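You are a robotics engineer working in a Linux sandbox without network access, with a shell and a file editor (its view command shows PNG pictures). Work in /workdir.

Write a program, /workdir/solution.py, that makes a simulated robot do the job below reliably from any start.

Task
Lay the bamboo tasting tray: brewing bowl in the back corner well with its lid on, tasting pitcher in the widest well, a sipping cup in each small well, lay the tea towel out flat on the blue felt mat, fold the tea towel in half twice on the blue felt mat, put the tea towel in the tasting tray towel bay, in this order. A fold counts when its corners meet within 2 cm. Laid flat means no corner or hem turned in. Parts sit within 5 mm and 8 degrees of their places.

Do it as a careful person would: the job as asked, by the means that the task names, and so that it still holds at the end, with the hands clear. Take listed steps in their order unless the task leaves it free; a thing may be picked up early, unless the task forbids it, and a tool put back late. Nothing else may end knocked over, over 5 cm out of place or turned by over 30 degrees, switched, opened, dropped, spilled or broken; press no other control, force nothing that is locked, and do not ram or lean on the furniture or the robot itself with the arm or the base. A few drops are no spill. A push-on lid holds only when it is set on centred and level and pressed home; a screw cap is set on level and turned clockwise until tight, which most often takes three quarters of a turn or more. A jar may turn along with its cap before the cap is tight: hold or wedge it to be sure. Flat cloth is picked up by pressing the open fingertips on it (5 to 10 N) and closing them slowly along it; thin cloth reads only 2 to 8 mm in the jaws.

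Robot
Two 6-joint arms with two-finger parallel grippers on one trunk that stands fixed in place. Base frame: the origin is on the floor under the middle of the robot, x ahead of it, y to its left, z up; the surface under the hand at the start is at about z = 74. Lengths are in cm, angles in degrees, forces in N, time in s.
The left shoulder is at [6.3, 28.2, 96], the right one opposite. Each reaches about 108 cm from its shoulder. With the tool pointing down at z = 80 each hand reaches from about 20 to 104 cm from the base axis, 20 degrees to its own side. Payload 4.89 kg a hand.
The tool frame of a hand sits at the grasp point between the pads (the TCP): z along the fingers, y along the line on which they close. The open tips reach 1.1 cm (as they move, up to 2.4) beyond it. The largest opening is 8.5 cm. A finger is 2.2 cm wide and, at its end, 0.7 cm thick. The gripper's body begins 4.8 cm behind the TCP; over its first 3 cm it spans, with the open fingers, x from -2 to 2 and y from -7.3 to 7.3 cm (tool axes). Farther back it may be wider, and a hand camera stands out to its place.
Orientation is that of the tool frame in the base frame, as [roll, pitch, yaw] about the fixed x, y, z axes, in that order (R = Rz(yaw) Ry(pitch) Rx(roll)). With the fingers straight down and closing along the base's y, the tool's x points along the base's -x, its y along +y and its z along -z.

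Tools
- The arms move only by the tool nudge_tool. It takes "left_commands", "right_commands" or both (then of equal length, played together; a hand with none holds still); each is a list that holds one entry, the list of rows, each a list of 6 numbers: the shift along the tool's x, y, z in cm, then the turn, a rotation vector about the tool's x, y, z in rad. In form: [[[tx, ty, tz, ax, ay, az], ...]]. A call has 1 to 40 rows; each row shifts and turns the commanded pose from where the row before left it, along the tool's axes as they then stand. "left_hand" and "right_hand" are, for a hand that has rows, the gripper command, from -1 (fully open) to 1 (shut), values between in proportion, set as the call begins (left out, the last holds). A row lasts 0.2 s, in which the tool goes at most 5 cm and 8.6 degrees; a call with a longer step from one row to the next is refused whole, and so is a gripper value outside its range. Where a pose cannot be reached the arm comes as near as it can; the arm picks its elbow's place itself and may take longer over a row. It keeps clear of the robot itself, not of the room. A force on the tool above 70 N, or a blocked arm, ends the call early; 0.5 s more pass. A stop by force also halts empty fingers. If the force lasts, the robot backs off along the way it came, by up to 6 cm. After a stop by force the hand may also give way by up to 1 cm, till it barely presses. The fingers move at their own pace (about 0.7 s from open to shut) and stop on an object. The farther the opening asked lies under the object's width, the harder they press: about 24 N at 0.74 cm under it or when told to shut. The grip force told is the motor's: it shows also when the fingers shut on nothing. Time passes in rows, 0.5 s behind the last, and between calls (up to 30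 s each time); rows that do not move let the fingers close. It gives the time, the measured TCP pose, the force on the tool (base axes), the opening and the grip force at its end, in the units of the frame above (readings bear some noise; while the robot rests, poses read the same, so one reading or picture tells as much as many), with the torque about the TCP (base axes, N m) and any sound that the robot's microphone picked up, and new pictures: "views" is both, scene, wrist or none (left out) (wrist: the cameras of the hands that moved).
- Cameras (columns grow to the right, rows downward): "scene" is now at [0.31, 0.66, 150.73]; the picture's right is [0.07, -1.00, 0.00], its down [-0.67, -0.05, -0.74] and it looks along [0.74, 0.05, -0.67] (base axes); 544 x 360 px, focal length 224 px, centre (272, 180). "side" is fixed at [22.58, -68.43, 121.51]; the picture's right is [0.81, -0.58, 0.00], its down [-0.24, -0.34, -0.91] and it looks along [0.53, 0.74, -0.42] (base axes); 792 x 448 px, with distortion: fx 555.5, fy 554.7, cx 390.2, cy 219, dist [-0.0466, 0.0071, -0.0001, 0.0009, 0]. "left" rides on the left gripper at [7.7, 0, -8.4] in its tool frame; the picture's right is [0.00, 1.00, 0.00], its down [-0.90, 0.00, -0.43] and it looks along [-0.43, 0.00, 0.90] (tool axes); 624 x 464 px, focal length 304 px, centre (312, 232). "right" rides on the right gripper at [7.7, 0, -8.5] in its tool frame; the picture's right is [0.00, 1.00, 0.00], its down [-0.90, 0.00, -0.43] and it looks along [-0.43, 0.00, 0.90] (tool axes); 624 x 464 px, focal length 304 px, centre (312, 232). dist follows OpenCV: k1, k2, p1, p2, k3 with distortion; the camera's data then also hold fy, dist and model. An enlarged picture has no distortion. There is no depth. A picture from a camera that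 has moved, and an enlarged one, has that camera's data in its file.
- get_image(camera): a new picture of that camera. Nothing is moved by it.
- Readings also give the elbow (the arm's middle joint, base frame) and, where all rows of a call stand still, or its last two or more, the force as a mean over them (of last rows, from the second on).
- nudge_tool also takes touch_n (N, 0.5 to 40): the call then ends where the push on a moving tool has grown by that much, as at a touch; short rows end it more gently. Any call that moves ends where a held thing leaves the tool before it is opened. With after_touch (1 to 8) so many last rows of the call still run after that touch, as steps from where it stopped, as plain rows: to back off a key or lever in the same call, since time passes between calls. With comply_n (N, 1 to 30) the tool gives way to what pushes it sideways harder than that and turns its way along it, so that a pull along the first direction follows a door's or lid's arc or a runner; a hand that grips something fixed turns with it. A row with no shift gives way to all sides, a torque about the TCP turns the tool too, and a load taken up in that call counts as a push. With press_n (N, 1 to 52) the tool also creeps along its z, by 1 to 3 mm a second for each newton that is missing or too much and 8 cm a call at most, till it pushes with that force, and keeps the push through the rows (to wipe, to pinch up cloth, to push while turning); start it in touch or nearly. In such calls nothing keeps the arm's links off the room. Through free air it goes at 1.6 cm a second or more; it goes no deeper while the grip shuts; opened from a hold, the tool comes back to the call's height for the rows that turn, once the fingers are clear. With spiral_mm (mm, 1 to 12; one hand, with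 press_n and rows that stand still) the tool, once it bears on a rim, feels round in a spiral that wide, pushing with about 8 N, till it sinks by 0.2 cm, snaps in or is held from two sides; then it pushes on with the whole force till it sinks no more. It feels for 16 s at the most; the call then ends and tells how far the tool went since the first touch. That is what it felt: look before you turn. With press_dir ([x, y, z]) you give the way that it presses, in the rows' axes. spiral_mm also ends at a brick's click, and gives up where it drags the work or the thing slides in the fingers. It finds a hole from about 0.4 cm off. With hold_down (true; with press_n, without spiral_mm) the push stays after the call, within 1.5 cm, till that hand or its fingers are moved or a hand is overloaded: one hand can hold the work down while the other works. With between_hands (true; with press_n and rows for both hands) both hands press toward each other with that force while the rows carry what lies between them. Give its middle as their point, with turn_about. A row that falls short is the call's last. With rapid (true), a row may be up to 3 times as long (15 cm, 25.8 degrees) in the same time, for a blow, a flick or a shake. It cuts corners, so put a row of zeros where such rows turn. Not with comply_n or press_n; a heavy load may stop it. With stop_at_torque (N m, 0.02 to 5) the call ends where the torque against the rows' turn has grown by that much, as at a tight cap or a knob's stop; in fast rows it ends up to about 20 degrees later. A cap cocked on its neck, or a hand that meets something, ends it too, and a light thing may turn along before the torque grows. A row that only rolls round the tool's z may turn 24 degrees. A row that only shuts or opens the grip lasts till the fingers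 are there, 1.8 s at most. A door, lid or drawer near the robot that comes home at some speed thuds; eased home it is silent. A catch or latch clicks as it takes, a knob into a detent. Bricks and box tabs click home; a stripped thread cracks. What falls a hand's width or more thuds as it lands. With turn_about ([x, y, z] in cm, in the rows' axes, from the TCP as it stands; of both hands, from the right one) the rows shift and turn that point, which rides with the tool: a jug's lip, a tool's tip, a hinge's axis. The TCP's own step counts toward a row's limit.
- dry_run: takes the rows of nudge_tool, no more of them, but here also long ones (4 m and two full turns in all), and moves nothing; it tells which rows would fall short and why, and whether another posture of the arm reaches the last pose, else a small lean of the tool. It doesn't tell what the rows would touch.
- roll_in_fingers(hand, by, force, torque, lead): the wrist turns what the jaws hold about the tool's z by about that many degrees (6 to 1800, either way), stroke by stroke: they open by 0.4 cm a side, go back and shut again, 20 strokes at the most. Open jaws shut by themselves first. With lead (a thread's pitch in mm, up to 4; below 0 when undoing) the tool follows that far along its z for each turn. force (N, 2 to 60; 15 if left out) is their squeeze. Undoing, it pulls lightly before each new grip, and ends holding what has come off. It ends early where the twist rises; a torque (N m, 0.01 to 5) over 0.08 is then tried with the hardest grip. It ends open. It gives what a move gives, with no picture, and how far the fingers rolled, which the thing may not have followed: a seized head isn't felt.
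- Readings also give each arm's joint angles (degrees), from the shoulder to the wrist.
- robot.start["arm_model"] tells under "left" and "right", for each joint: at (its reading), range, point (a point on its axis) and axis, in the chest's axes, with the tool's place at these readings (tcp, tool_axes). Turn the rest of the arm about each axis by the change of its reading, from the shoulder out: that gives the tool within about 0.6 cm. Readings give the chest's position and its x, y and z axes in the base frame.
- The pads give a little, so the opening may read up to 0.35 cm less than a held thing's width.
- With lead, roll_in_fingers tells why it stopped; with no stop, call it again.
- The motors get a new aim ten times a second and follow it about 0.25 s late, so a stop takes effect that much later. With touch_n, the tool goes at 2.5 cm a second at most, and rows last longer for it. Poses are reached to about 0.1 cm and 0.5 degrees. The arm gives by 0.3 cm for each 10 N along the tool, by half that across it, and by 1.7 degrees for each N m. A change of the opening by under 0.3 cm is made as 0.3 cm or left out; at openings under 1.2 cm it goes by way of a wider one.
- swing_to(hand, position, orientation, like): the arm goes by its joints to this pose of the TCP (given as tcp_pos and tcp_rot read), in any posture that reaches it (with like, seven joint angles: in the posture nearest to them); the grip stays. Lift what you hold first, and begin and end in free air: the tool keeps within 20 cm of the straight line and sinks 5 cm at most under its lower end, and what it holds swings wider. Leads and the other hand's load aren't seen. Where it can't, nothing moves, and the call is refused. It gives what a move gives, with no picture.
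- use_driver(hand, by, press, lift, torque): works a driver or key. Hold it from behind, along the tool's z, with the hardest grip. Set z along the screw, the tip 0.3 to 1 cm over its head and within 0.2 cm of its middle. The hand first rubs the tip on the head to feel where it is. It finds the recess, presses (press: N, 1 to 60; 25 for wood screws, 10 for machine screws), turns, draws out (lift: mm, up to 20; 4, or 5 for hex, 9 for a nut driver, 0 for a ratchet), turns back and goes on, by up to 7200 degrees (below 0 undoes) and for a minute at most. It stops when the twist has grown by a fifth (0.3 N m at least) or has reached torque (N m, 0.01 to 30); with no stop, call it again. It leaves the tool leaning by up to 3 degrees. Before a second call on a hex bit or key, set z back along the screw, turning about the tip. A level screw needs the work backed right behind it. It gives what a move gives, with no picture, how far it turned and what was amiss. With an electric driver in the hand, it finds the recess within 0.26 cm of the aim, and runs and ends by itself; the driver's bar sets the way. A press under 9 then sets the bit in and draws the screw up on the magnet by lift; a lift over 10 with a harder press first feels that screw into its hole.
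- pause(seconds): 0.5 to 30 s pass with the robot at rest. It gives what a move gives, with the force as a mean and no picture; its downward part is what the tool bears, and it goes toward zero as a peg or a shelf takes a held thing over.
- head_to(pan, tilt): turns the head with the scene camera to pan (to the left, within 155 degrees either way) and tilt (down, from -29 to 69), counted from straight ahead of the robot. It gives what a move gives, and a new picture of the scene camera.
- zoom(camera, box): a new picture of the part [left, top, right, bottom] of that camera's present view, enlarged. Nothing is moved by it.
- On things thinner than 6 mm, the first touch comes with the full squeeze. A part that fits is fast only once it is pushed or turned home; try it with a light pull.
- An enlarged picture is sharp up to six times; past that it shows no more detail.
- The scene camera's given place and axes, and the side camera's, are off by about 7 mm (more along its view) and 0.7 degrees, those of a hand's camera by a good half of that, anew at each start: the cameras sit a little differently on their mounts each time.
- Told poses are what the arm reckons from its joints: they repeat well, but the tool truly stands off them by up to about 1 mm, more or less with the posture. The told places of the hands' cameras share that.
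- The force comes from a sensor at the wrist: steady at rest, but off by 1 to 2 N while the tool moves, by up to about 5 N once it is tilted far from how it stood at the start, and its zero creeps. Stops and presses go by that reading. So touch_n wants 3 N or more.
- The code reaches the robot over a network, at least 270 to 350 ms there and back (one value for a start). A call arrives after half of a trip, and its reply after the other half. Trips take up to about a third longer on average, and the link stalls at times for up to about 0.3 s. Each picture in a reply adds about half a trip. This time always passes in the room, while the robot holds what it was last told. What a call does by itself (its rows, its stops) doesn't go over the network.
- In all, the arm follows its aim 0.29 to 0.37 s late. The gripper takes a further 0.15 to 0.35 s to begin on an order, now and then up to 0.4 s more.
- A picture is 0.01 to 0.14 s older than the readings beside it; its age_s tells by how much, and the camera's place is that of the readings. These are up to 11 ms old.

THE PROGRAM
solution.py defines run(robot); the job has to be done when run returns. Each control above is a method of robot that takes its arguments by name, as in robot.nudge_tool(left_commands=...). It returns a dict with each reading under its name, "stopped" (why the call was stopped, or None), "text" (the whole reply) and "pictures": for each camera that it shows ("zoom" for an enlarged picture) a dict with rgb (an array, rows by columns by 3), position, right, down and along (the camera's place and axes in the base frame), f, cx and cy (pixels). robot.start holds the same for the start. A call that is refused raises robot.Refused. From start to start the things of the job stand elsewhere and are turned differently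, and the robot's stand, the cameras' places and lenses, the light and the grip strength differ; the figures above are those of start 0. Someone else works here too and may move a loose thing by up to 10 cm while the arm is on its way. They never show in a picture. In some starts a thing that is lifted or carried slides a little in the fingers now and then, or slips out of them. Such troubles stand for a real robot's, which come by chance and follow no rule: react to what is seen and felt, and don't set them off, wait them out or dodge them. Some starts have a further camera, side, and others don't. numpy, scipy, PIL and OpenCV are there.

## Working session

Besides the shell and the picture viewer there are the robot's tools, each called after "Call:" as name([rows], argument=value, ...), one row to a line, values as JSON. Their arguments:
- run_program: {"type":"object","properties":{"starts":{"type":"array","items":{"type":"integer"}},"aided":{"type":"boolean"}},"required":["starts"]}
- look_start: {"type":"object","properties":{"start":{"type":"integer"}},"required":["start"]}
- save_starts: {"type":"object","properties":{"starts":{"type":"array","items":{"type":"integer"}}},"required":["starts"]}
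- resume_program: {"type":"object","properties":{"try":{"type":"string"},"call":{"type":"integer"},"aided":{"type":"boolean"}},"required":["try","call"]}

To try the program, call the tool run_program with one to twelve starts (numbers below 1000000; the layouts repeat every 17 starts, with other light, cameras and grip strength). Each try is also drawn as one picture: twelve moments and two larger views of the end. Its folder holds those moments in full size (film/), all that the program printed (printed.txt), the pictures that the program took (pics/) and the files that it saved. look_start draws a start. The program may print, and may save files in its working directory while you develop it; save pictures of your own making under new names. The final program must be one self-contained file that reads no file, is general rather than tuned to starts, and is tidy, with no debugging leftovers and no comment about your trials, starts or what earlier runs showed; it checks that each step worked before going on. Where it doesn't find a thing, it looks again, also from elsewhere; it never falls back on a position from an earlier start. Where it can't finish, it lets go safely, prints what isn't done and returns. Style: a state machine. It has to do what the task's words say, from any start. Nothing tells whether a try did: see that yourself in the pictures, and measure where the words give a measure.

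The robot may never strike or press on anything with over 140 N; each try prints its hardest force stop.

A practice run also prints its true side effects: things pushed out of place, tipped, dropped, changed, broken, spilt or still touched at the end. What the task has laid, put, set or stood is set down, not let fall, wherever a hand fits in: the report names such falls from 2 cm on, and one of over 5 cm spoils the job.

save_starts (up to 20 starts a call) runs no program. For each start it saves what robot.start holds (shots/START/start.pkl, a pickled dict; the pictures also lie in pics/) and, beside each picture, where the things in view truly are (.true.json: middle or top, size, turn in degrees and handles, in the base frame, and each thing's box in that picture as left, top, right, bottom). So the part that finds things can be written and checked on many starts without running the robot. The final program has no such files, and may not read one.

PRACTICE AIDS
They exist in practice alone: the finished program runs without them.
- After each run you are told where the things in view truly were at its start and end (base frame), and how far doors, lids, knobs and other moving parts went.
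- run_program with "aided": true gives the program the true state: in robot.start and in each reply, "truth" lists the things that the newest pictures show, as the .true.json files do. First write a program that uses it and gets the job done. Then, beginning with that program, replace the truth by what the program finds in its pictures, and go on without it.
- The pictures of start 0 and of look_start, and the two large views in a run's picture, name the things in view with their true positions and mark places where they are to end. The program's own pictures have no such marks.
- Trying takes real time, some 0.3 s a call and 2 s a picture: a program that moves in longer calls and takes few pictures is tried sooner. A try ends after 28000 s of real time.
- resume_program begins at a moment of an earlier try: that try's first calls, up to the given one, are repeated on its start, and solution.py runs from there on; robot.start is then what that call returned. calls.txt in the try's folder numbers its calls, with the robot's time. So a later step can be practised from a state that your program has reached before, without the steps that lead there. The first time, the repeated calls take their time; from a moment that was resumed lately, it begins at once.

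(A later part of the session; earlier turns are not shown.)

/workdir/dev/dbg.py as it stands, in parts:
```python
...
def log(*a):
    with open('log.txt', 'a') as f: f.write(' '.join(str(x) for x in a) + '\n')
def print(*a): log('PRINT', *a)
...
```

View /workdir/out/m.png

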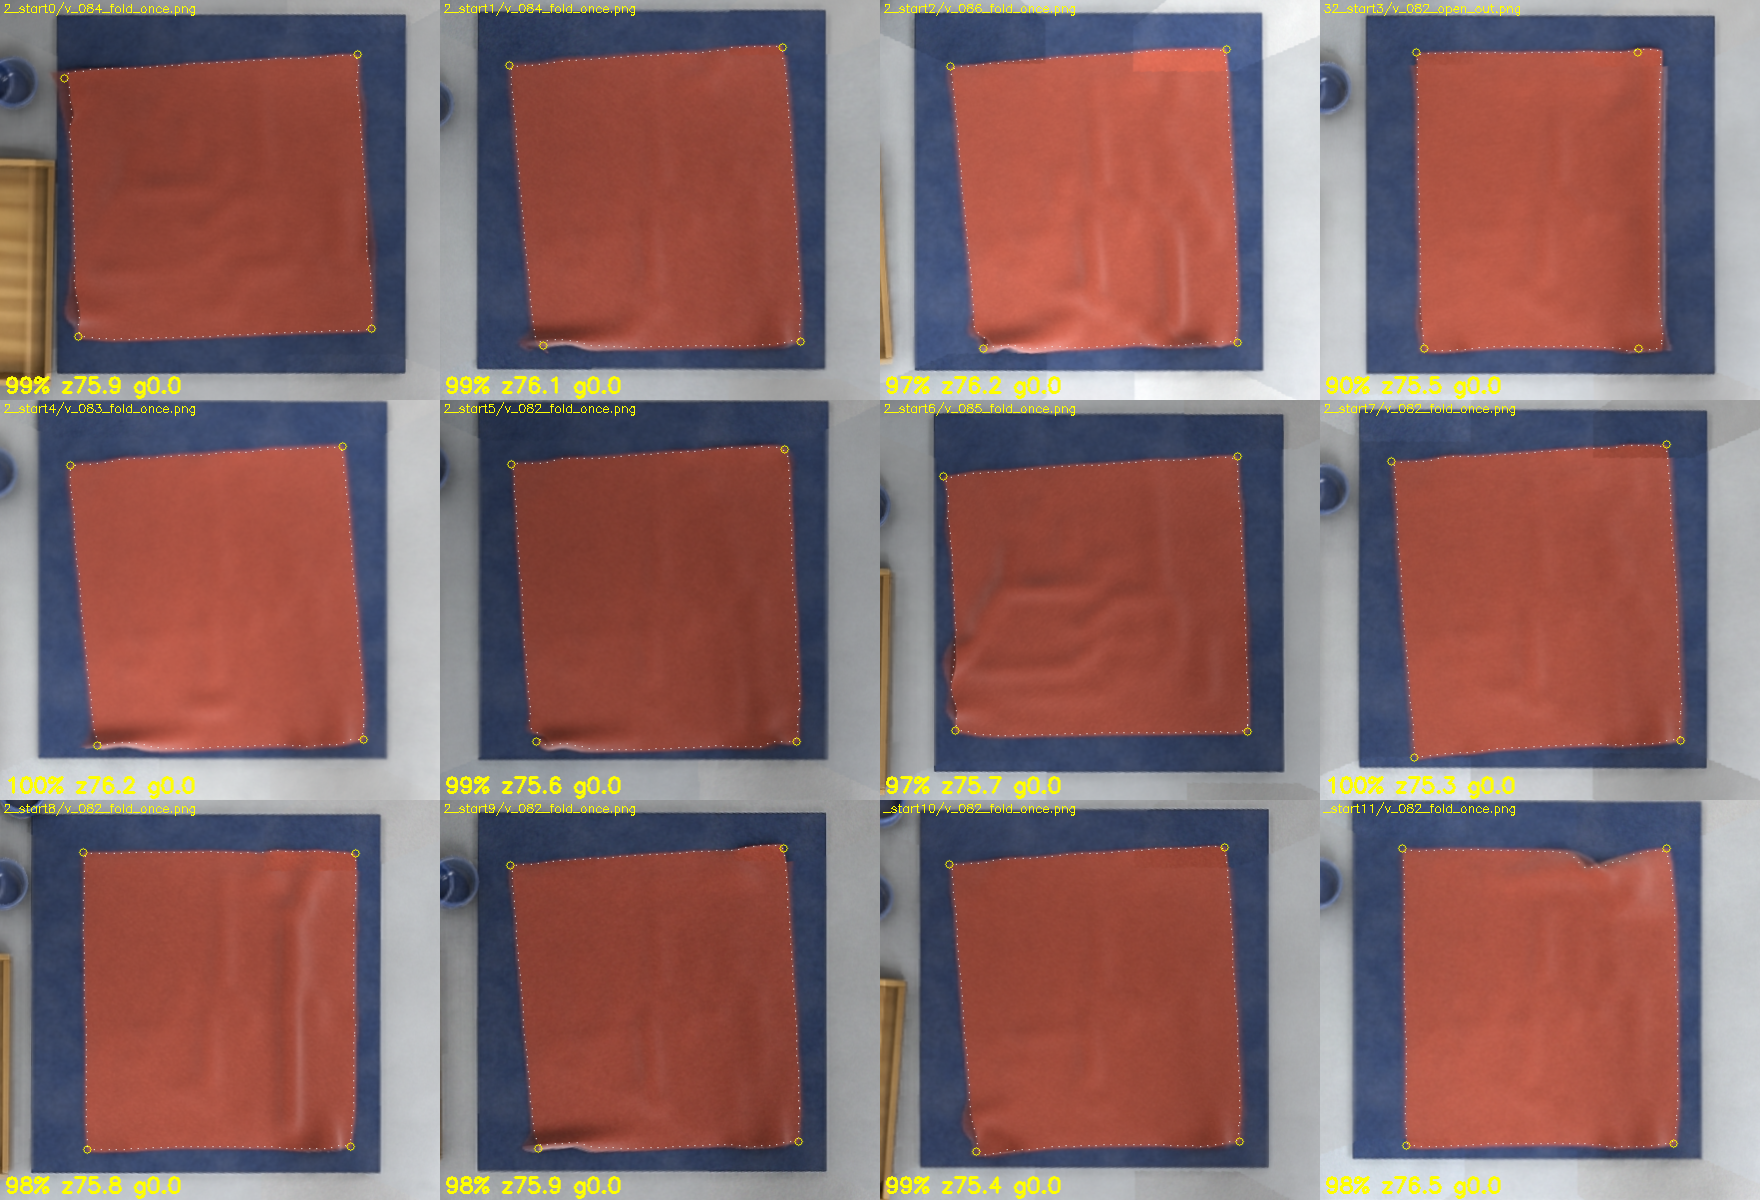

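View /workdir/out/m2.png

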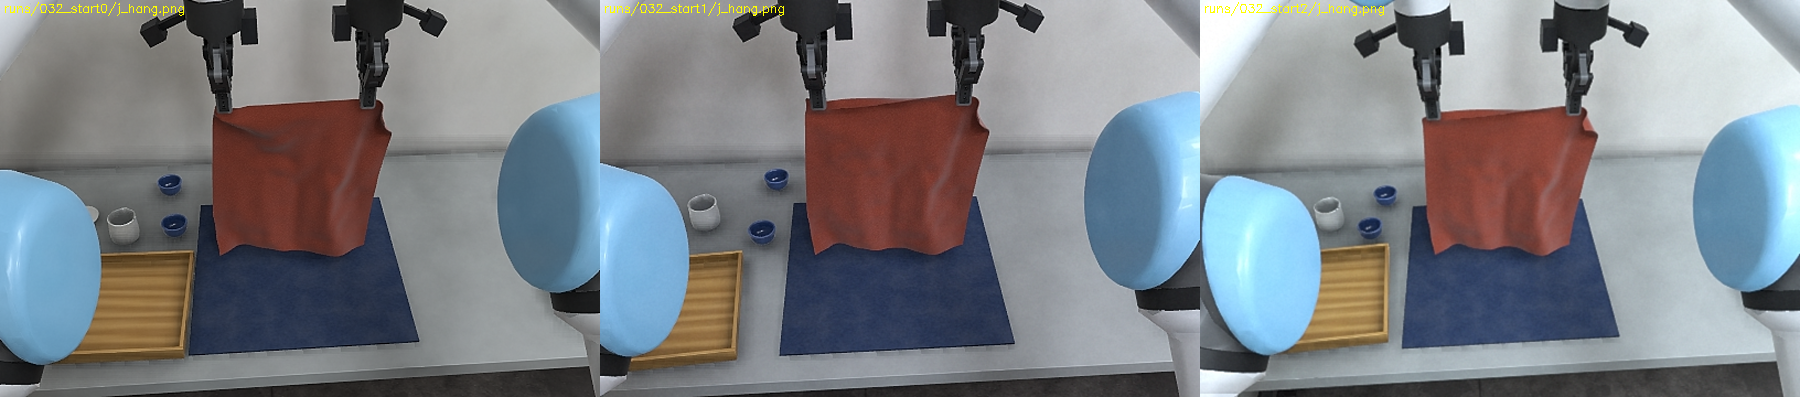

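```bash
cd /workdir && python3 - <<'E'
import re,glob,ast,numpy as np
np.set_printoptions(precision=1,suppress=True,linewidth=200)
for n in 'APMB':
  print(n)
  for i in range(12):
    for l in open(f'runs/032_start{i}/log.txt'):
        if l.startswith('HUNG '+n):
            O=np.array(ast.literal_eval(l[7:l.index(']]')+2])); t=[np.array(x.split(),float) for x in re.findall(r'\[([^\[\],]+)\]',l[l.index(']]')+2:])]
            print('  ',i,'c0',O[0]-t[0],'c3',O[3]-t[0],'c1',O[1]-t[1],'c2',O[2]-t[1])
E
```

```text
A
   0 c0 [ -2.8   2.9 -26.3] c3 [-1.3  0.7  1.4] c1 [  3.1  -1.5 -28.2] c2 [-2.6 -1.5 -2.5]
   1 c0 [  1.2   3.5 -26.2] c3 [-0.6  0.8  0.3] c1 [  2.4  -1.1 -28.7] c2 [-2.8 -3.6 -2. ]
   2 c0 [  2.6   4.4 -25.8] c3 [ 0.2  0.5 -1.4] c1 [  4.1  -0.3 -28.4] c2 [-0.8 -5.2 -0.3]
   3 c0 [ -0.6   1.2 -27.9] c3 [-0.7  1.9  0.5] c1 [  4.7  -1.9 -28.2] c2 [-3.1 -3.3 -1.8]
   4 c0 [  0.5   2.7 -26.1] c3 [ 0.   1.1 -0.3] c1 [  2.   -2.4 -28.4] c2 [-3.3 -1.4 -2.2]
   5 c0 [ -0.2   2.1 -26.4] c3 [-0.2  1.3 -0. ] c1 [  2.6  -1.1 -28.2] c2 [-1.5 -3.8 -1.9]
   6 c0 [ -1.6   3.8 -26.9] c3 [-1.3  1.   1.2] c1 [  3.2  -2.4 -28.2] c2 [-2.1 -3.7 -0.9]
   7 c0 [  1.5   2.4 -27.8] c3 [-1.2  2.1  1.2] c1 [  4.8  -1.4 -28.4] c2 [-3.1 -3.2 -2. ]
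   8 c0 [  0.5   1.6 -28.1] c3 [-0.8  2.2  0.5] c1 [  5.2  -0.8 -28.1] c2 [-2.9 -2.1 -2.5]
   9 c0 [  2.2   3.3 -26.5] c3 [ 0.2  1.  -0.4] c1 [  4.1  -0.1 -28. ] c2 [-2.9 -2.8 -2.2]
   10 c0 [ -2.5   4.4 -24.5] c3 [-0.8  2.1  0.5] c1 [  1.6   0.  -28.2] c2 [-1.8 -1.5 -2.6]
   11 c0 [  1.2   2.3 -28.1] c3 [-0.6  2.4  0.4] c1 [  4.   -3.3 -28.2] c2 [-3.2 -2.4 -2. ]
P
   0 c0 [ -1.8   2.9 -26.4] c3 [-1.2  0.7  1.4] c1 [  2.6  -4.1 -28.4] c2 [-2.8 -2.1 -0.7]
   1 c0 [ -0.5   2.5 -26.3] c3 [-0.5  0.8  0.4] c1 [  1.8  -2.1 -28.3] c2 [-2.  -3.5  0. ]
   2 c0 [  3.1   5.1 -25.6] c3 [ 0.1  0.7 -1.3] c1 [  3.1  -2.4 -28.6] c2 [-1.9 -3.1 -1.9]
   3 c0 [ -0.1   1.7 -27.9] c3 [-0.7  2.   0.6] c1 [  3.5  -5.6 -28. ] c2 [-1.1 -4.6  1. ]
   4 c0 [  0.6   2.9 -26.3] c3 [ 0.   1.1 -0.3] c1 [  2.3  -3.2 -28.4] c2 [-1.5 -4.1  0.5]
   5 c0 [  1.8   3.5 -26.5] c3 [-0.2  1.2 -0. ] c1 [  1.3  -2.9 -28.2] c2 [ 0.7 -4.5 -0.5]
   6 c0 [ -2.2   2.7 -26.9] c3 [-1.4  1.   1.3] c1 [  3.1  -3.9 -27.8] c2 [-1.6 -2.7  0.7]
   7 c0 [  1.2   2.9 -27.7] c3 [-1.1  2.2  1.1] c1 [  3.4  -4.5 -28.1] c2 [-1.1 -4.6  1. ]
   8 c0 [  1.2   2.7 -28.1] c3 [-0.6  2.4  0.4] c1 [  3.4  -3.8 -28.4] c2 [-0.4 -4.6  0.6]
   9 c0 [  1.7   3.4 -26.4] c3 [ 0.2  1.1 -0.5] c1 [  3.7  -2.3 -28.2] c2 [-2.3 -3.3  0.2]
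   10 c0 [ -3.3   5.2 -24.5] c3 [-0.7  2.1  0.4] c1 [  2.6  -1.2 -28.4] c2 [-1.9 -2.9 -1.7]
   11 c0 [  0.7   1.4 -28. ] c3 [-0.8  2.3  0.6] c1 [  3.5  -4.2 -27.8] c2 [-2.1 -1.1 -1.6]
M
   0 c0 [ -1.7   2.6 -26.6] c3 [-1.2  0.6  1.4] c1 [  5.8  -1.2 -27.8] c2 [-3.2 -1.8 -3.2]
   1 c0 [ -0.1   2.7 -26.5] c3 [-0.5  0.8  0.4] c1 [  4.8  -1.  -27.7] c2 [-3.3 -2.  -3. ]
   2 c0 [  1.1   2.2 -25.9] c3 [ 0.3  0.5 -1.4] c1 [  4.7  -1.1 -27.5] c2 [-2.4 -0.4 -3.4]
   3 c0 [ -0.2   0.5 -28.1] c3 [-0.7  2.   0.5] c1 [  7.2  -1.  -27.5] c2 [-3.6 -2.3 -2.5]
   4 c0 [ -0.    2.6 -26.4] c3 [ 0.1  1.1 -0.3] c1 [  4.2  -2.  -28. ] c2 [-3.8 -1.6 -2.4]
   5 c0 [  0.    2.1 -26.8] c3 [-0.2  1.3  0. ] c1 [  3.4  -2.  -26.4] c2 [-2.6 -2.2 -3.1]
   6 c0 [ -1.7   3.5 -26.9] c3 [-1.2  1.   1.2] c1 [  5.5  -1.8 -27.5] c2 [-2.7 -2.8 -2.1]
   7 c0 [ -0.3   1.4 -26.8] c3 [-1.4  1.8  1.4] c1 [  5.9  -0.9 -27.4] c2 [-3.4 -0.2 -2.9]
   8 c0 [  1.    0.9 -28.3] c3 [-0.7  2.2  0.5] c1 [  7.6  -1.  -27.2] c2 [-3.2 -1.3 -3.3]
   9 c0 [  0.9   2.9 -26.5] c3 [ 0.2  1.  -0.4] c1 [  6.2  -0.  -27.3] c2 [-3.2 -2.1 -3. ]
   10 c0 [ -2.6   4.3 -25. ] c3 [-0.5  1.9  0.3] c1 [  3.9  -0.8 -27.7] c2 [-3.1 -2.4 -2.9]
   11 c0 [  0.3   1.4 -28.2] c3 [-0.7  2.4  0.4] c1 [  1.5  -3.6 -28. ] c2 [-1.9 -4.9 -1. ]
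B
   0 c0 [  1.8   3.5 -26.5] c3 [-0.8  0.5  1.7] c1 [  3.6  -1.4 -28.5] c2 [-3.  -2.9 -1.8]
   1 c0 [ -0.9   3.4 -26.6] c3 [-0.3  0.7  0.7] c1 [  3.8  -1.3 -28.5] c2 [-3.1 -3.3 -1.4]
   2 c0 [ -0.2   3.7 -26.4] c3 [-0.2  0.7 -1.4] c1 [  2.9  -1.5 -28.4] c2 [-3.2 -1.7 -1.9]
   3 c0 [ -3.2   3.7 -25.1] c3 [-0.5  1.9  0.8] c1 [  1.6  -1.7 -28.3] c2 [-3.5 -1.3 -1.1]
   4 c0 [ -1.2   3.  -26.6] c3 [-0.   1.1 -0.2] c1 [  2.3  -2.5 -28.6] c2 [-3.3 -3.  -0.8]
   5 c0 [ -0.2   3.6 -26.9] c3 [-0.1  1.2  0.1] c1 [  1.5  -2.7 -28.1] c2 [-1.6 -4.1 -1.1]
   6 c0 [ -2.3   3.4 -26.6] c3 [-0.9  0.9  1.6] c1 [  3.2  -2.4 -28.3] c2 [-2.1 -3.8 -0.3]
   7 c0 [  0.5   2.6 -27.8] c3 [-0.7  2.   1.7] c1 [  5.1  -1.3 -28.4] c2 [-3.5 -3.1 -0.9]
   8 c0 [ -0.1   2.5 -26.5] c3 [-0.5  2.2  0.9] c1 [  4.2  -1.6 -27.9] c2 [-2.8 -1.3 -2.1]
   9 c0 [  1.4   3.3 -26.9] c3 [ 0.1  1.1 -0.3] c1 [  4.5  -0.8 -28.2] c2 [-3.2 -3.  -1.1]
   10 c0 [ -3.3   5.2 -24.5] c3 [-0.4  2.   0.9] c1 [  2.5  -0.6 -28.3] c2 [-3.  -1.9 -2. ]
   11 c0 [  1.1   2.2 -28.2] c3 [-0.4  2.3  0.8] c1 [  4.3  -3.9 -28.3] c2 [-3.6 -2.4 -0.8]
```

```bash
cd /workdir; grep -n "def \|^class" dev/src_030/p6_cloth.py; sed -n '/def lift_stations/,$p' dev/src_030/p6_cloth.py; cat src/p2*.py
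```

```text
11:def by_tips(tips, rotation, opening=0.0):
16:def as_paths(stations):
21:def all_raised(poses, by):
26:class Pinch:
33:class Cloth:
36:    def __init__(self, body, mat):
39:    def tips(self, hand):
43:    def reaching(self, hand, tips, rotation):
50:    def abreast(self, middle, z, span, turns, line=90.0, lean=0.0, splays=None):
60:    def look(self, near, z=CLOTH_Z):
70:    def pinch(self, hand, point, yaw, opening):
80:    def pinch_on_rim(self, hand, towel, point, normal, yaw, opening, inset):
84:    def take(self, towel, pinches):
107:    def holds(self, hand):
110:    def carry(self, stations, step=2.2, settle=1):
115:    def release(self, hands, opening):
128:    def put_down(self):
148:    def lift_stations(self, pinches, turns):
154:    def lay_stations(self, span, turns):
159:    def plan_spread(self, towel):
180:    def pull(self):
185:    def stretch(self, turns):
196:    def spread(self, towel, pinches, turns):
    def lift_stations(self, pinches, turns):
        left, right = (pinches[hand].point for hand in HANDS)
        middle, span, line = (left + right) / 2, dist(left, right) - 0.5, heading(left - right)
        return [self.abreast(middle + share * (self.mat.centre - middle), 6 + (HANG_HEIGHT - 6) * share, span, turns,
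                             line + share * wrap(90 - line)) for share in np.linspace(0, 1, 5)]

    def lay_stations(self, span, turns):
        """The hanging towel touches down beyond the mat's middle and is drawn out towards the robot."""
        return [self.abreast(self.mat.centre + (x, 0), z, span, turns)
                for x, z in ((22, 29), (17, 23), (-10.5, 5), (-14.2, LAY_HEIGHT))]

    def plan_spread(self, towel):
        """The best hem to lift the towel by, as each hand's pinch and its turn against the hem; None if none does."""
        most, best = 0.0, None
        for merit, first, second in towel.hems():
            ends = [(first.point + HEM_MARGIN * first.onward, outward(first.onward), heading(first.onward)),
                    (second.point + HEM_MARGIN * second.back, -outward(second.back), heading(second.back))]
            for flipped, halves in product((False, True), product((0, 180), repeat=2)):
                worth = merit * (FLIP_WORTH if flipped else 1.0) * 0.97 ** (sum(halves) / 180)
                if worth <= most:
                    continue
                pinches = {hand: self.pinch_on_rim(hand, towel, point, normal, yaw + half, HEM_OPENING, HEM_INSET)
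                           for hand, (point, normal, yaw), half in zip(HANDS, ends[::-1] if flipped else ends, halves)}
                if None in pinches.values():
                    continue
                turns = {"left": 180 + halves[0], "right": halves[1]}
                poses = {hand: pinch.pose for hand, pinch in pinches.items()}
                stations = [poses, *self.lift_stations(pinches, turns), *self.lay_stations(26.0, turns)]
                if self.body.is_free(as_paths(stations), start=all_raised(poses, 5)):
                    most, best = worth, (pinches, turns)
        return best

    def pull(self):
        """How hard the towel draws the hands together."""
        self.body.hold(HANDS, rows=3)
        return (self.body.force("right") - self.body.force("left"))[1] / 2

    def stretch(self, turns):
        """Part the hands till the hem between them is just taut; gives their distance."""
        span, slack = dist(self.tips("left"), self.tips("right")), self.pull()
        while span < 31:
            span += 1.0
            self.carry([self.abreast(self.mat.centre, HANG_HEIGHT, span, turns)], step=0.4, settle=0)
            pull = self.pull() - slack
            if pull > 0.9:
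                return span - pull / 2.2
        return span

    def spread(self, towel, pinches, turns):
        """Lift the towel by two corners, let it hang and draw it out over the mat."""
        self.take(towel, pinches)
        self.carry(self.lift_stations(pinches, turns), step=2.5)
        self.carry(self.lay_stations(self.stretch(turns), turns))
        self.release(HANDS, 5.5)

# ---------------------------------------------------------------- the mat and the cameras

def largest(mask):
    """The largest connected part of a mask."""
    labels, count = ndimage.label(mask)
    return labels == 1 + np.argmax(np.bincount(labels.ravel(), minlength=2)[1:]) if count else labels > 0


def mat_outline(view):
    """Pixels on the mat's edge, where it borders on the bare table."""
    mat = ndimage.binary_fill_holes(largest(ndimage.binary_opening(view.coloured(BLUE) * view.clear > 0, iterations=2)))
    if mat.sum() < 2000:
        return np.zeros((0, 2))
    light = cv2.GaussianBlur(view.rgb[..., 0], (0, 0), 0.8)
    dark, bright = ndimage.minimum_filter(light, 9), ndimage.maximum_filter(light, 9)
    rim = ndimage.binary_dilation(mat, iterations=3) & ~ndimage.binary_erosion(mat, iterations=3)
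    hidden = (view.clear == 0) | (view.coloured(RED) + view.coloured(BAMBOO) > 0)
    rim &= (bright > 1.6 * dark) & ~ndimage.binary_dilation(hidden, iterations=5, border_value=1)
    level = light - (dark + bright) / 2
    points = []
    for step in np.eye(2, dtype=int):
        following = np.roll(level, -step[::-1], (0, 1))
        rows, columns = np.nonzero(rim & (level * following < 0))
        share = level[rows, columns] / (level - following)[rows, columns]
        points.append(np.column_stack([columns, rows]) + 0.5 + share[:, None] * step)
    return np.vstack(points)


def calibrate(views, near):
    """A camera's mounting error and the mat, from the mat's outline in views with different headings."""
    outlines = [mat_outline(view)[::3] for view in views]
    guess = rough_place(views, BLUE, MAT_Z, Rect(near, 0.0, np.full(2, 60.0)), 7.0)
    if guess is None or min(map(len, outlines)) < 50:
        return None

    def misses(p):
        """The outline's distances from the rectangle, as angles of view."""
        mat = Rect(p[6:8], p[8], p[9:])
        moved = [view.shifted(p) for view in views]
        return np.concatenate([mat.outside(view.on_plane(pixels, MAT_Z)) / (view.position[2] - MAT_Z)
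                               for view, pixels in zip(moved, outlines)])

    def cost(p, tolerance):
        fit = tolerance * np.tanh(misses(p) / tolerance)
        return np.r_[fit / 0.0007 * np.sqrt(8 * len(views) / len(fit)), p[:3] / 0.5, p[3:6] / 0.007]

    p = np.r_[np.zeros(6), guess.centre, guess.yaw, guess.size]
    for tolerance in (0.03, 0.01, 0.003):
        p = least_squares(cost, p, args=(tolerance,), x_scale="jac").x
    if np.percentile(np.abs(misses(p)), 60) > 0.003:
        return None
    return p[:6], Rect(p[6:8], p[8], p[9:])
```

```bash
cd /workdir && cat src/p3*.py src/p4*.py; cat tools/sub.py; cat out/t9.py | head -30
```

```text
# ---------------------------------------------------------------- the tray and the tea things

@dataclass(frozen=True)
class Kind:
    """A round tea thing: its circular edges as (radius, height), and where the pads take it."""
    name: str
    count: int
    radius: float
    height: float
    edges: tuple
    grip_width: float
    bite: float
    blue: bool = False


BOWL = Kind("brewing bowl", 1, 3.2, 4.8, ((3.2, 4.8), (2.97, 4.8)), 6.35, 2.0)
LID = Kind("lid", 1, 3.25, 2.58, ((3.23, 0.72), (1.02, 2.58), (0.82, 2.58)), 2.0, 0.82)
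PITCHER = Kind("tasting pitcher", 1, 2.6, 4.8, ((2.51, 4.8), (2.2, 4.8)), 5.0, 2.2)
CUP = Kind("sipping cup", 2, 2.4, 2.75, ((2.36, 2.65), (2.06, 2.7)), 4.75, 1.7, blue=True)
KINDS = (BOWL, LID, PITCHER, CUP)

TRAY_SIZE = np.array([21.6, 35.6])
TRAY_WALL = 0.6
RIM_Z, DECK_Z, WELL_Z, BAY_Z = TABLE_Z + 2.2, TABLE_Z + 1.8, TABLE_Z + 1.3, TABLE_Z + 0.6
DECK_EDGE = 3.5
LID_SEAT = 4.2
LEAST_SCORE = 0.29
LEAST_SAMENESS = 0.4
HOVER = 10.0
# The wells in the tray's axes, in the order in which they are filled, with their radii.
WELLS = ((BOWL, (5.0, 13.5), 2.15), (PITCHER, (5.0, 6.8), 2.6), (CUP, (-5.0, 13.5), 1.85), (CUP, (-5.0, 6.8), 1.85))


@dataclass
class Thing:
    kind: Kind
    foot: np.ndarray
    score: float = 1.0

    @property
    def top(self):
        return self.foot[2] + self.kind.height

    @property
    def rim(self):
        return lifted(self.foot[:2] + self.kind.radius * direction(np.arange(0, 360, 15)).T, self.top)

    def clearance(self, points):
        return float(np.maximum(np.linalg.norm(points[:, :2] - self.foot[:2], axis=1) - self.kind.radius,
                                points[:, 2] - self.top).min())


class Patch:
    """A horizontal grid onto which pictures are laid; its first index runs along x."""

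    def __init__(self, centre, half, step):
        self.step = step
        count = 2 * np.round(np.broadcast_to(half, 2) / step).astype(int) + 1
        self.low = np.asarray(centre, float)[:2] - step * (count // 2)
        self.points = self.place(np.moveaxis(np.indices(count), 0, -1))
        self.known_edges = {}

    def place(self, index):
        return self.low + self.step * np.asarray(index, float)

    def seen(self, view, image, z):
        return view.sample(image, lifted(self.points, z))

    def edges(self, views, z):
        """Edges at height z, summed over the views: their doubled angles as complex numbers, and the views' count."""
        if z in self.known_edges:
            return self.known_edges[z]
        field, count = 0, 0
        for view in views:
            image = cv2.GaussianBlur(self.seen(view, view.rgb, z), (0, 0), 0.06 / self.step)
            slope = (cv2.Sobel(image, -1, 0, 1) + 1j * cv2.Sobel(image, -1, 1, 0)) / (8 * self.step)
            strongest = cv2.dilate((np.abs(slope) ** 2).mean(-1), np.ones((2 * round(0.12 / self.step) + 1,) * 2))
            faint = 0.25 * (image.mean(-1) + 0.1)
            clear = cv2.erode(self.seen(view, view.clear, z), np.ones((7, 7)))
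            field = field + clear * (slope ** 2).mean(-1) / (strongest + faint ** 2)
            count = count + clear
        self.known_edges[z] = field, count
        return field, count

    def ring_fit(self, edges, radius):
        """For every centre, how well the edges follow a circle of that radius, from -1 to 1."""
        offset = Patch((0, 0), radius + 2 * self.step, self.step).points @ (1, 1j)
        ring = np.maximum(1 - np.abs(np.abs(offset) - radius) / self.step, 0)
        ring /= ring.sum()
        spokes = ring * np.exp(2j * np.angle(offset))
        field, count = edges
        fit = correlate(field.real, spokes.real) + correlate(field.imag, spokes.imag)
        return fit / np.maximum(correlate(count, ring), 0.7)

    def peak(self, field):
        """The place of a field's highest value, between the grid's points."""
        index = np.array(np.unravel_index(np.argmax(field), field.shape))
        around = np.pad(field, 1, mode="edge")[index[0]:index[0] + 3, index[1]:index[1] + 3]
        lines = np.array([around[:, 1], around[1]])
        return self.place(index + (lines[:, 2] - lines[:, 0]) / (2 * lines @ (-1, 2, -1) + 1e-6))


def correlate(field, kernel):
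    return cv2.filter2D(field.astype(np.float32), -1, kernel, borderType=cv2.BORDER_CONSTANT)


def likeness(patch, views, kind, foot_z):
    """For every place of the patch, how much the pictures look like that thing standing there."""
    weights = np.sqrt([radius for radius, _ in kind.edges])
    fit = np.average([patch.ring_fit(patch.edges(views, foot_z + height), radius)
                      for radius, height in kind.edges], 0, weights)
    radius, height = kind.edges[0]
    right, count = 0, 0
    for view in views:
        colour = view.coloured(BLUE) if kind.blue else (view.hsv[..., 1] < 0.22).astype(np.float32)
        right = right + patch.seen(view, colour * view.clear, foot_z + height)
        count = count + patch.seen(view, view.clear, foot_z + height)
    disc = (np.linalg.norm(Patch((0, 0), radius, patch.step).points, axis=-1) < radius).astype(np.float32)
    return fit * np.clip(correlate(right, disc) / (0.6 * correlate(count, disc) + 1), 0, 1)


def locate(views, kind, foot, reach):
    """The best match for a thing of this kind within reach of a place."""
    patch = Patch(foot, reach + kind.radius + 0.5, 0.06)
    field = likeness(patch, views, kind, foot[2]) * (np.abs(patch.points - foot[:2]).max(-1) <= reach)
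    return Thing(kind, lifted(patch.peak(field), foot[2]), float(field.max()))


def find_things(views, area, tray, mat):
    """The tea things that stand upright in an area, on the table, the mat or the tray."""
    table = Patch(area.centre, area.size / 2, 0.12)
    deck, bay = (Patch(tray.at(0, middle), 13.0, 0.12) for middle in (10.5, -6.8))
    floors = [(table, TABLE_Z, tray.outside(table.points) > 1, KINDS),
              (deck, WELL_Z, tray.outside(deck.points) < 0, KINDS),
              (deck, WELL_Z + LID_SEAT, tray.outside(deck.points) < 0, [LID]),
              (bay, BAY_Z, bay_of(tray).outside(bay.points) < 0, KINDS)]
    matches = []
    for patch, z, where, kinds in floors:
        for kind in kinds:
            field = likeness(patch, views, kind, z) * where
            for xy in patch.place(np.argwhere((field > 0.2) & (field == ndimage.maximum_filter(field, 25)))):
                matches.append(locate(views, kind, lifted(xy, MAT_Z if mat.outside(xy) < 0 else z), 0.5))
    things = []
    for match in sorted(matches, key=lambda thing: -thing.score):
        if (match.score > LEAST_SCORE and sum(thing.kind is match.kind for thing in things) < match.kind.count
                and all(dist(thing.foot[:2], match.foot[:2]) > 4.2 or stacked(thing, match) for thing in things)):
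            things.append(match)
    return things


def spout_heading(views, pitcher):
    """The heading in which the bright rim bulges outward."""
    angles = np.arange(0.0, 360.0, 2.0)
    points = lifted(pitcher.foot[:2] + np.multiply.outer([2.25, 2.62, 2.95], direction(angles).T), pitcher.top)
    bulge = sum((view.sample(view.rgb, points).mean(-1).T @ (-0.7, 1, -0.3)) * view.sample(view.clear, points).min(0)
                for view in views)
    return angles[np.argmax(ndimage.gaussian_filter1d(bulge, 3, mode="wrap"))]


def sameness(before, after, thing):
    """How alike a held thing looks in two pictures of the hand's camera; it falls if the thing slides."""
    inside = before.clear - before.without(thing.rim).clear
    details = [np.tanh(cv2.Laplacian(cv2.GaussianBlur(np.log(view.rgb.mean(-1) + 0.05), (0, 0), 2.0), -1) / 0.005)
               for view in (before, after)]
    return np.corrcoef(*(detail[inside > 0] for detail in details))[0, 1]


def bay_of(tray):
    near = TRAY_WALL - TRAY_SIZE[1] / 2
    return Rect(tray.at(0, (near + DECK_EDGE) / 2), tray.yaw,
                np.array([TRAY_SIZE[0] - 2 * TRAY_WALL, DECK_EDGE - near]))


def tray_clearance(tray, points):
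    beside = np.maximum(tray.outside(points), -bay_of(tray).outside(points))
    return float(np.maximum(beside, points[:, 2] - RIM_Z + 0.6).min())


def stacked(first, second):
    return {first.kind, second.kind} == {BOWL, LID} and abs(first.foot[2] - second.foot[2]) > LID_SEAT - 1


def tray_edges():
    """Points on the tray's edges in its own axes, with the edges' normals, by height."""
    def outline(half):
        along = np.linspace(-0.95, 0.95, 24)
        return [(point * half, normal) for side in (-1, 1) for t in along
                for point, normal in ((np.array([side, t]), 0.0), (np.array([t, side]), 90.0))]

    deck = [(np.add(centre, radius * direction(angle)), angle)
            for _, centre, radius in WELLS for angle in range(0, 360, 15)]
    deck += [(np.array([x, DECK_EDGE]), 90.0) for x in np.linspace(-9, 9, 24)]
    return {RIM_Z: outline(TRAY_SIZE / 2) + outline(TRAY_SIZE / 2 - TRAY_WALL), DECK_Z: deck}


def rough_place(views, colour, z, area, narrowest):
    """The rectangle round the largest stretch of a colour in an area, leaving out narrow parts."""
    patch = Patch(area.centre, area.size / 2, 0.4)
    votes = sum(patch.seen(view, view.coloured(colour) * view.clear, z) for view in views)
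    count = sum(patch.seen(view, view.clear, z) for view in views)
    brush = np.ones((round(narrowest / patch.step),) * 2)
    mask = largest(ndimage.binary_opening(ndimage.binary_closing(votes > 0.5 * count + 0.01), brush))
    return Rect.around(patch.points[mask]) if mask.sum() * patch.step ** 2 > 150 else None


def fit_tray(views, guess, reach):
    """The tray's pose that suits the pictures' edges best near a guess, and how well it does."""
    patch = Patch(guess.centre, 21 + reach, 0.08)
    layers = [(patch.edges(views, z), np.array([point for point, _ in model]) @ (1, 1j),
               np.radians([normal for _, normal in model])) for z, model in tray_edges().items()]

    def fit(poses):
        spin = np.exp(1j * np.radians(poses[:, 2:]))
        total = seen = 0
        for (field, count), points, normals in layers:
            at = points * spin + (poses[:, :2] @ (1, 1j))[:, None]
            index = np.round((np.dstack([at.real, at.imag]) - patch.low) / patch.step).astype(int)
            index = tuple(np.clip(index, 0, len(field) - 1).transpose(2, 0, 1))
            total = total + (field[index] * np.exp(-2j * normals) / spin ** 2).real.sum(1)
            seen = seen + count[index].sum(1)
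        return total / np.maximum(seen, 40)

    best = np.r_[guess.centre, guess.yaw]
    for span, steps in ((reach, round(reach / 0.14)), (0.2, 5)):
        line = np.linspace(-span, span, 2 * steps + 1)
        poses = best + np.array(list(product(line, line, 3 * line)))
        scores = np.concatenate([fit(part) for part in np.array_split(poses, 1 + len(poses) // 2000)])
        best = poses[np.argmax(scores)]
    return Rect(best[:2], best[2], TRAY_SIZE), scores.max()


def find_tray(views, area, last_seen):
    """The tray, with the deck at the end that its second axis points to."""
    if last_seen is not None:
        tray, score = fit_tray(views, last_seen, 0.45)
        if score > 1.3 * LEAST_SCORE:
            return tray
    rough = rough_place(views, BAMBOO, RIM_Z, area, 1.2)
    if rough is None:
        return None
    yaw = rough.yaw + (90 if rough.size[0] > rough.size[1] else 0)
    tray, score = max((fit_tray(views, Rect(rough.centre, yaw + flip, TRAY_SIZE), 1.4) for flip in (0, 180)),
                      key=lambda result: result[1])
    return tray if score > LEAST_SCORE else None


# ---------------------------------------------------------------- taking and setting down tea things

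@dataclass
class Grip:
    """How the tool stands to a thing's foot: its yaw, and its lean about the closing line."""
    kind: Kind
    yaw: float
    lean: float

    @property
    def opening(self):
        return min(self.kind.grip_width + 1.8, MAX_OPENING)

    def pose(self, foot):
        """The pads' lowest corner goes the thing's bite below its top; a steep lean stops short, to reach far."""
        rotation = tool_down(self.yaw, self.lean)
        sine, cosine = np.sin(np.radians(self.lean)), np.cos(np.radians(self.lean))
        aside = 0.7 * sine
        depth = (self.kind.bite - (1.1 - abs(aside)) * abs(sine)) / cosine
        short = 0.09 * (self.kind.bite - 0.8) * max(abs(self.lean) - 30, 0) * unit(lifted(rotation[:, 2], 0.0))
        top = foot + self.kind.height * UP - short
        return top + rotation @ (-aside, 0, depth - tip_reach(self.kind.grip_width)), rotation


def raised(pose, by):
    return pose[0] + by * UP, pose[1]


class Table:
    """What is known of the things on the table, and the planning of grips among them."""

    def __init__(self, body, mat):
        self.body, self.mat = body, mat
        self.tray = None
        self.things = []

    def clearance(self, points, but):
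        return min([tray_clearance(self.tray, points), points[:, 2].min() - TABLE_Z + 0.5]
                   + [thing.clearance(points) for thing in self.things if not any(thing is other for other in but)])

    def grip_cost(self, grip, foot, but):
        """Infinite where the arm cannot come down on the place; else lower the more room it has."""
        pose = grip.pose(foot)
        arm_room = min(self.body.room({"left": raised(pose, by)}) for by in (0.0, HOVER))
        if arm_room < 0.8:
            return np.inf
        finger_room = min(self.clearance(gripper_points(*pose, opening), but)
                          for opening in (grip.opening, grip.kind.grip_width))
        if finger_room < 0.15:
            return np.inf
        return 60 * max(1.0 - finger_room, 0) + 10 * max(2.5 - arm_room, 0) + 0.02 * abs(grip.yaw + 60)

    def best_release(self, grip, goal, but, turn_by):
        """The cost and the grip for setting a held thing down, turned by the wanted angle if it can be."""
        wanted = grip.yaw + (turn_by or 0.0)
        options = [replace(grip, yaw=wrap(wanted + more)) for more in range(0, 360, 15)]
        return min(((self.grip_cost(option, goal, but)
                     + abs(wrap(option.yaw - wanted)) * (0.02 if turn_by is None else 2.0), option)
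                    for option in options), key=lambda pair: pair[0])

    def plan_grip(self, thing, goal, but, turn_by):
        """The grip that suits both the thing's place and its goal best, with as little lean as may be."""
        best, least = None, np.inf
        for lean in sorted(range(-45, 46, 5), key=abs):
            lean_cost = abs(lean) * (1.0 if thing.kind is LID else 0.4)
            if lean_cost > least:
                break
            grips = [Grip(thing.kind, yaw, lean) for yaw in range(-180, 180, 15 if lean < 45 else 5)]
            for cost, grip in sorted(((self.grip_cost(grip, thing.foot, [thing]) + lean_cost, grip)
                                      for grip in grips), key=lambda pair: pair[0])[:1 if turn_by is None else 8]:
                if cost < least:
                    cost += self.best_release(grip, goal, but, turn_by)[0]
                    best, least = (grip, cost) if cost < least else (best, least)
        return best

    def free_spot(self, thing):
        """The nearest level place for the thing that has room all round and lies within easy reach."""
        spots = Patch(self.mat.centre + (0, 20), 26.0, 1.0).points.reshape(-1, 2)
        good = ((np.abs(self.mat.outside(spots)) > 4) & (self.tray.outside(spots) > 7)
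                & (spots[:, 0] > self.mat.centre[0] - 10) & (spots[:, 1] < self.mat.centre[1] + 45)
                & (np.linalg.norm(spots - self.body.arm["left"].base[:2], axis=1) < 93))
        for other in self.things:
            good &= np.linalg.norm(spots - other.foot[:2], axis=1) > 9
        spot = min(spots[good], key=lambda spot: dist(spot, thing.foot[:2]))
        return lifted(spot, MAT_Z if self.mat.outside(spot) < 0 else TABLE_Z)

    def carry_path(self, grip, foot, release, goal, but):
        """The lowest way from foot to above goal that is clear even if the thing slides down the fingers."""
        along = lifted(goal - foot, 0.0)
        share = max(0.5, 1 - 9 / max(np.linalg.norm(along), 1))
        yaws = [np.degrees(self.body.arm["left"].blendable(*end)[3]) for end in (grip.pose(foot), release.pose(goal))]
        between = replace(grip, yaw=np.interp(share, (0, 1), yaws))
        outline = lifted(grip.kind.radius * direction(np.arange(0, 360, 30)).T, 0.9 - grip.kind.bite)
        offset = grip.pose(np.zeros(3))
        lowest = max(RIM_Z + 0.2 + grip.kind.bite, foot[2] + 1.5)
        for low, detour in product(lowest + np.arange(10), (0, -7, 7, -14, 14)):
            via, high = foot + share * along + detour * np.cross(UP, unit(along)), max(low, goal[2] + 1.5)
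            path = [grip.pose(lifted(foot, low)), *(between.pose(lifted(via, z)) for z in sorted({low, high})),
                    release.pose(lifted(goal, high))]
            poses = [step["left"] for step in self.body.steps({"left": path[1:]}, 1.5, {"left": path[0]})]
            points = np.vstack([np.vstack([gripper_points(position, rotation, grip.kind.grip_width),
                                           position - rotation @ offset[1].T @ offset[0] + outline])
                                for position, rotation in poses])
            at_ends = [self.clearance(np.vstack([gripper_points(*pose, grip.kind.grip_width), place + outline]), but)
                       for pose, place in ((path[0], lifted(foot, low)), (path[-1], lifted(goal, high)))]
            if (self.clearance(points, but) > max(min(1.2, min(at_ends) - 0.1), 0.1)
                    and self.body.is_free({"left": path[1:]}, {"left": path[0]})):
                return path
        raise Trouble(f"no way to carry the {grip.kind.name}")


def sub(f,a,b):
    f='/workdir/'+f; s=open(f).read(); assert s.count(a)==1,(f,a[:60],s.count(a)); open(f,'w').write(s.replace(a,b))
def between(f,a,b,new):
    """replace from the start of a up to (not including) b"""
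    f='/workdir/'+f; s=open(f).read(); assert s.count(a)==1,(f,a[:60],s.count(a)); i=s.index(a); j=s.index(b,i+len(a)) if b else len(s); open(f,'w').write(s[:i]+new+s[j:])
import sys,glob,pickle,re,numpy as np
sys.path.insert(0,'/workdir/dev'); import data
L=data.lib()
def load(f):
    d=pickle.load(open(f,'rb')); vs=[]
    for rgb,pos,axes,foc,cen,cl in d['views']:
        clear=np.unpackbits(cl)[:rgb.shape[0]*rgb.shape[1]].reshape(rgb.shape[:2]).astype(np.float32)
        vs.append(L.View((rgb/128).astype(np.float32),pos,axes,foc,cen,clear))
    return vs,d['near'],d['tw']
if __name__=='__main__':
  np.set_printoptions(precision=1,suppress=True,linewidth=200)
  class M: centre=np.array([81,-5.5])
  F=L.Folding(None,M)
  for s in range(12):
    fs=sorted(glob.glob(f'/workdir/runs/029_start{s}/d_*push_square.pkl'))
    if not fs: continue
    vs,near,tw=load(fs[0]); t=L.Towel(vs,near); ln=F.lengths(t)
    O=np.array(tw['own_corners']); print(s,'before: near x',[round(t.extent(y)[0],1) for y in F.lanes(t).values()],'corners x',O[:,0],'z',O[:,2],'len',np.array(list(ln.values())))
    for f in sorted(glob.glob(f'/workdir/runs/029_start{s}/d_*stow_square.pkl'))[:1]:
        vs,near,tw=load(f); t=L.Towel(vs,near); O=np.array(tw['own_corners'])
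        print('    far',np.array(list(F.overhangs(t,ln).values())),'vis',np.array([58.5-t.extent(y)[0] for y in F.lanes(t).values()]),'dx',58.5-O[:,0],'dz',O[:,2]-74,'arc',np.hypot(58.5-O[:,0],np.minimum(O[:,2]-74.2,0)),'top',tw['top_z'])
```

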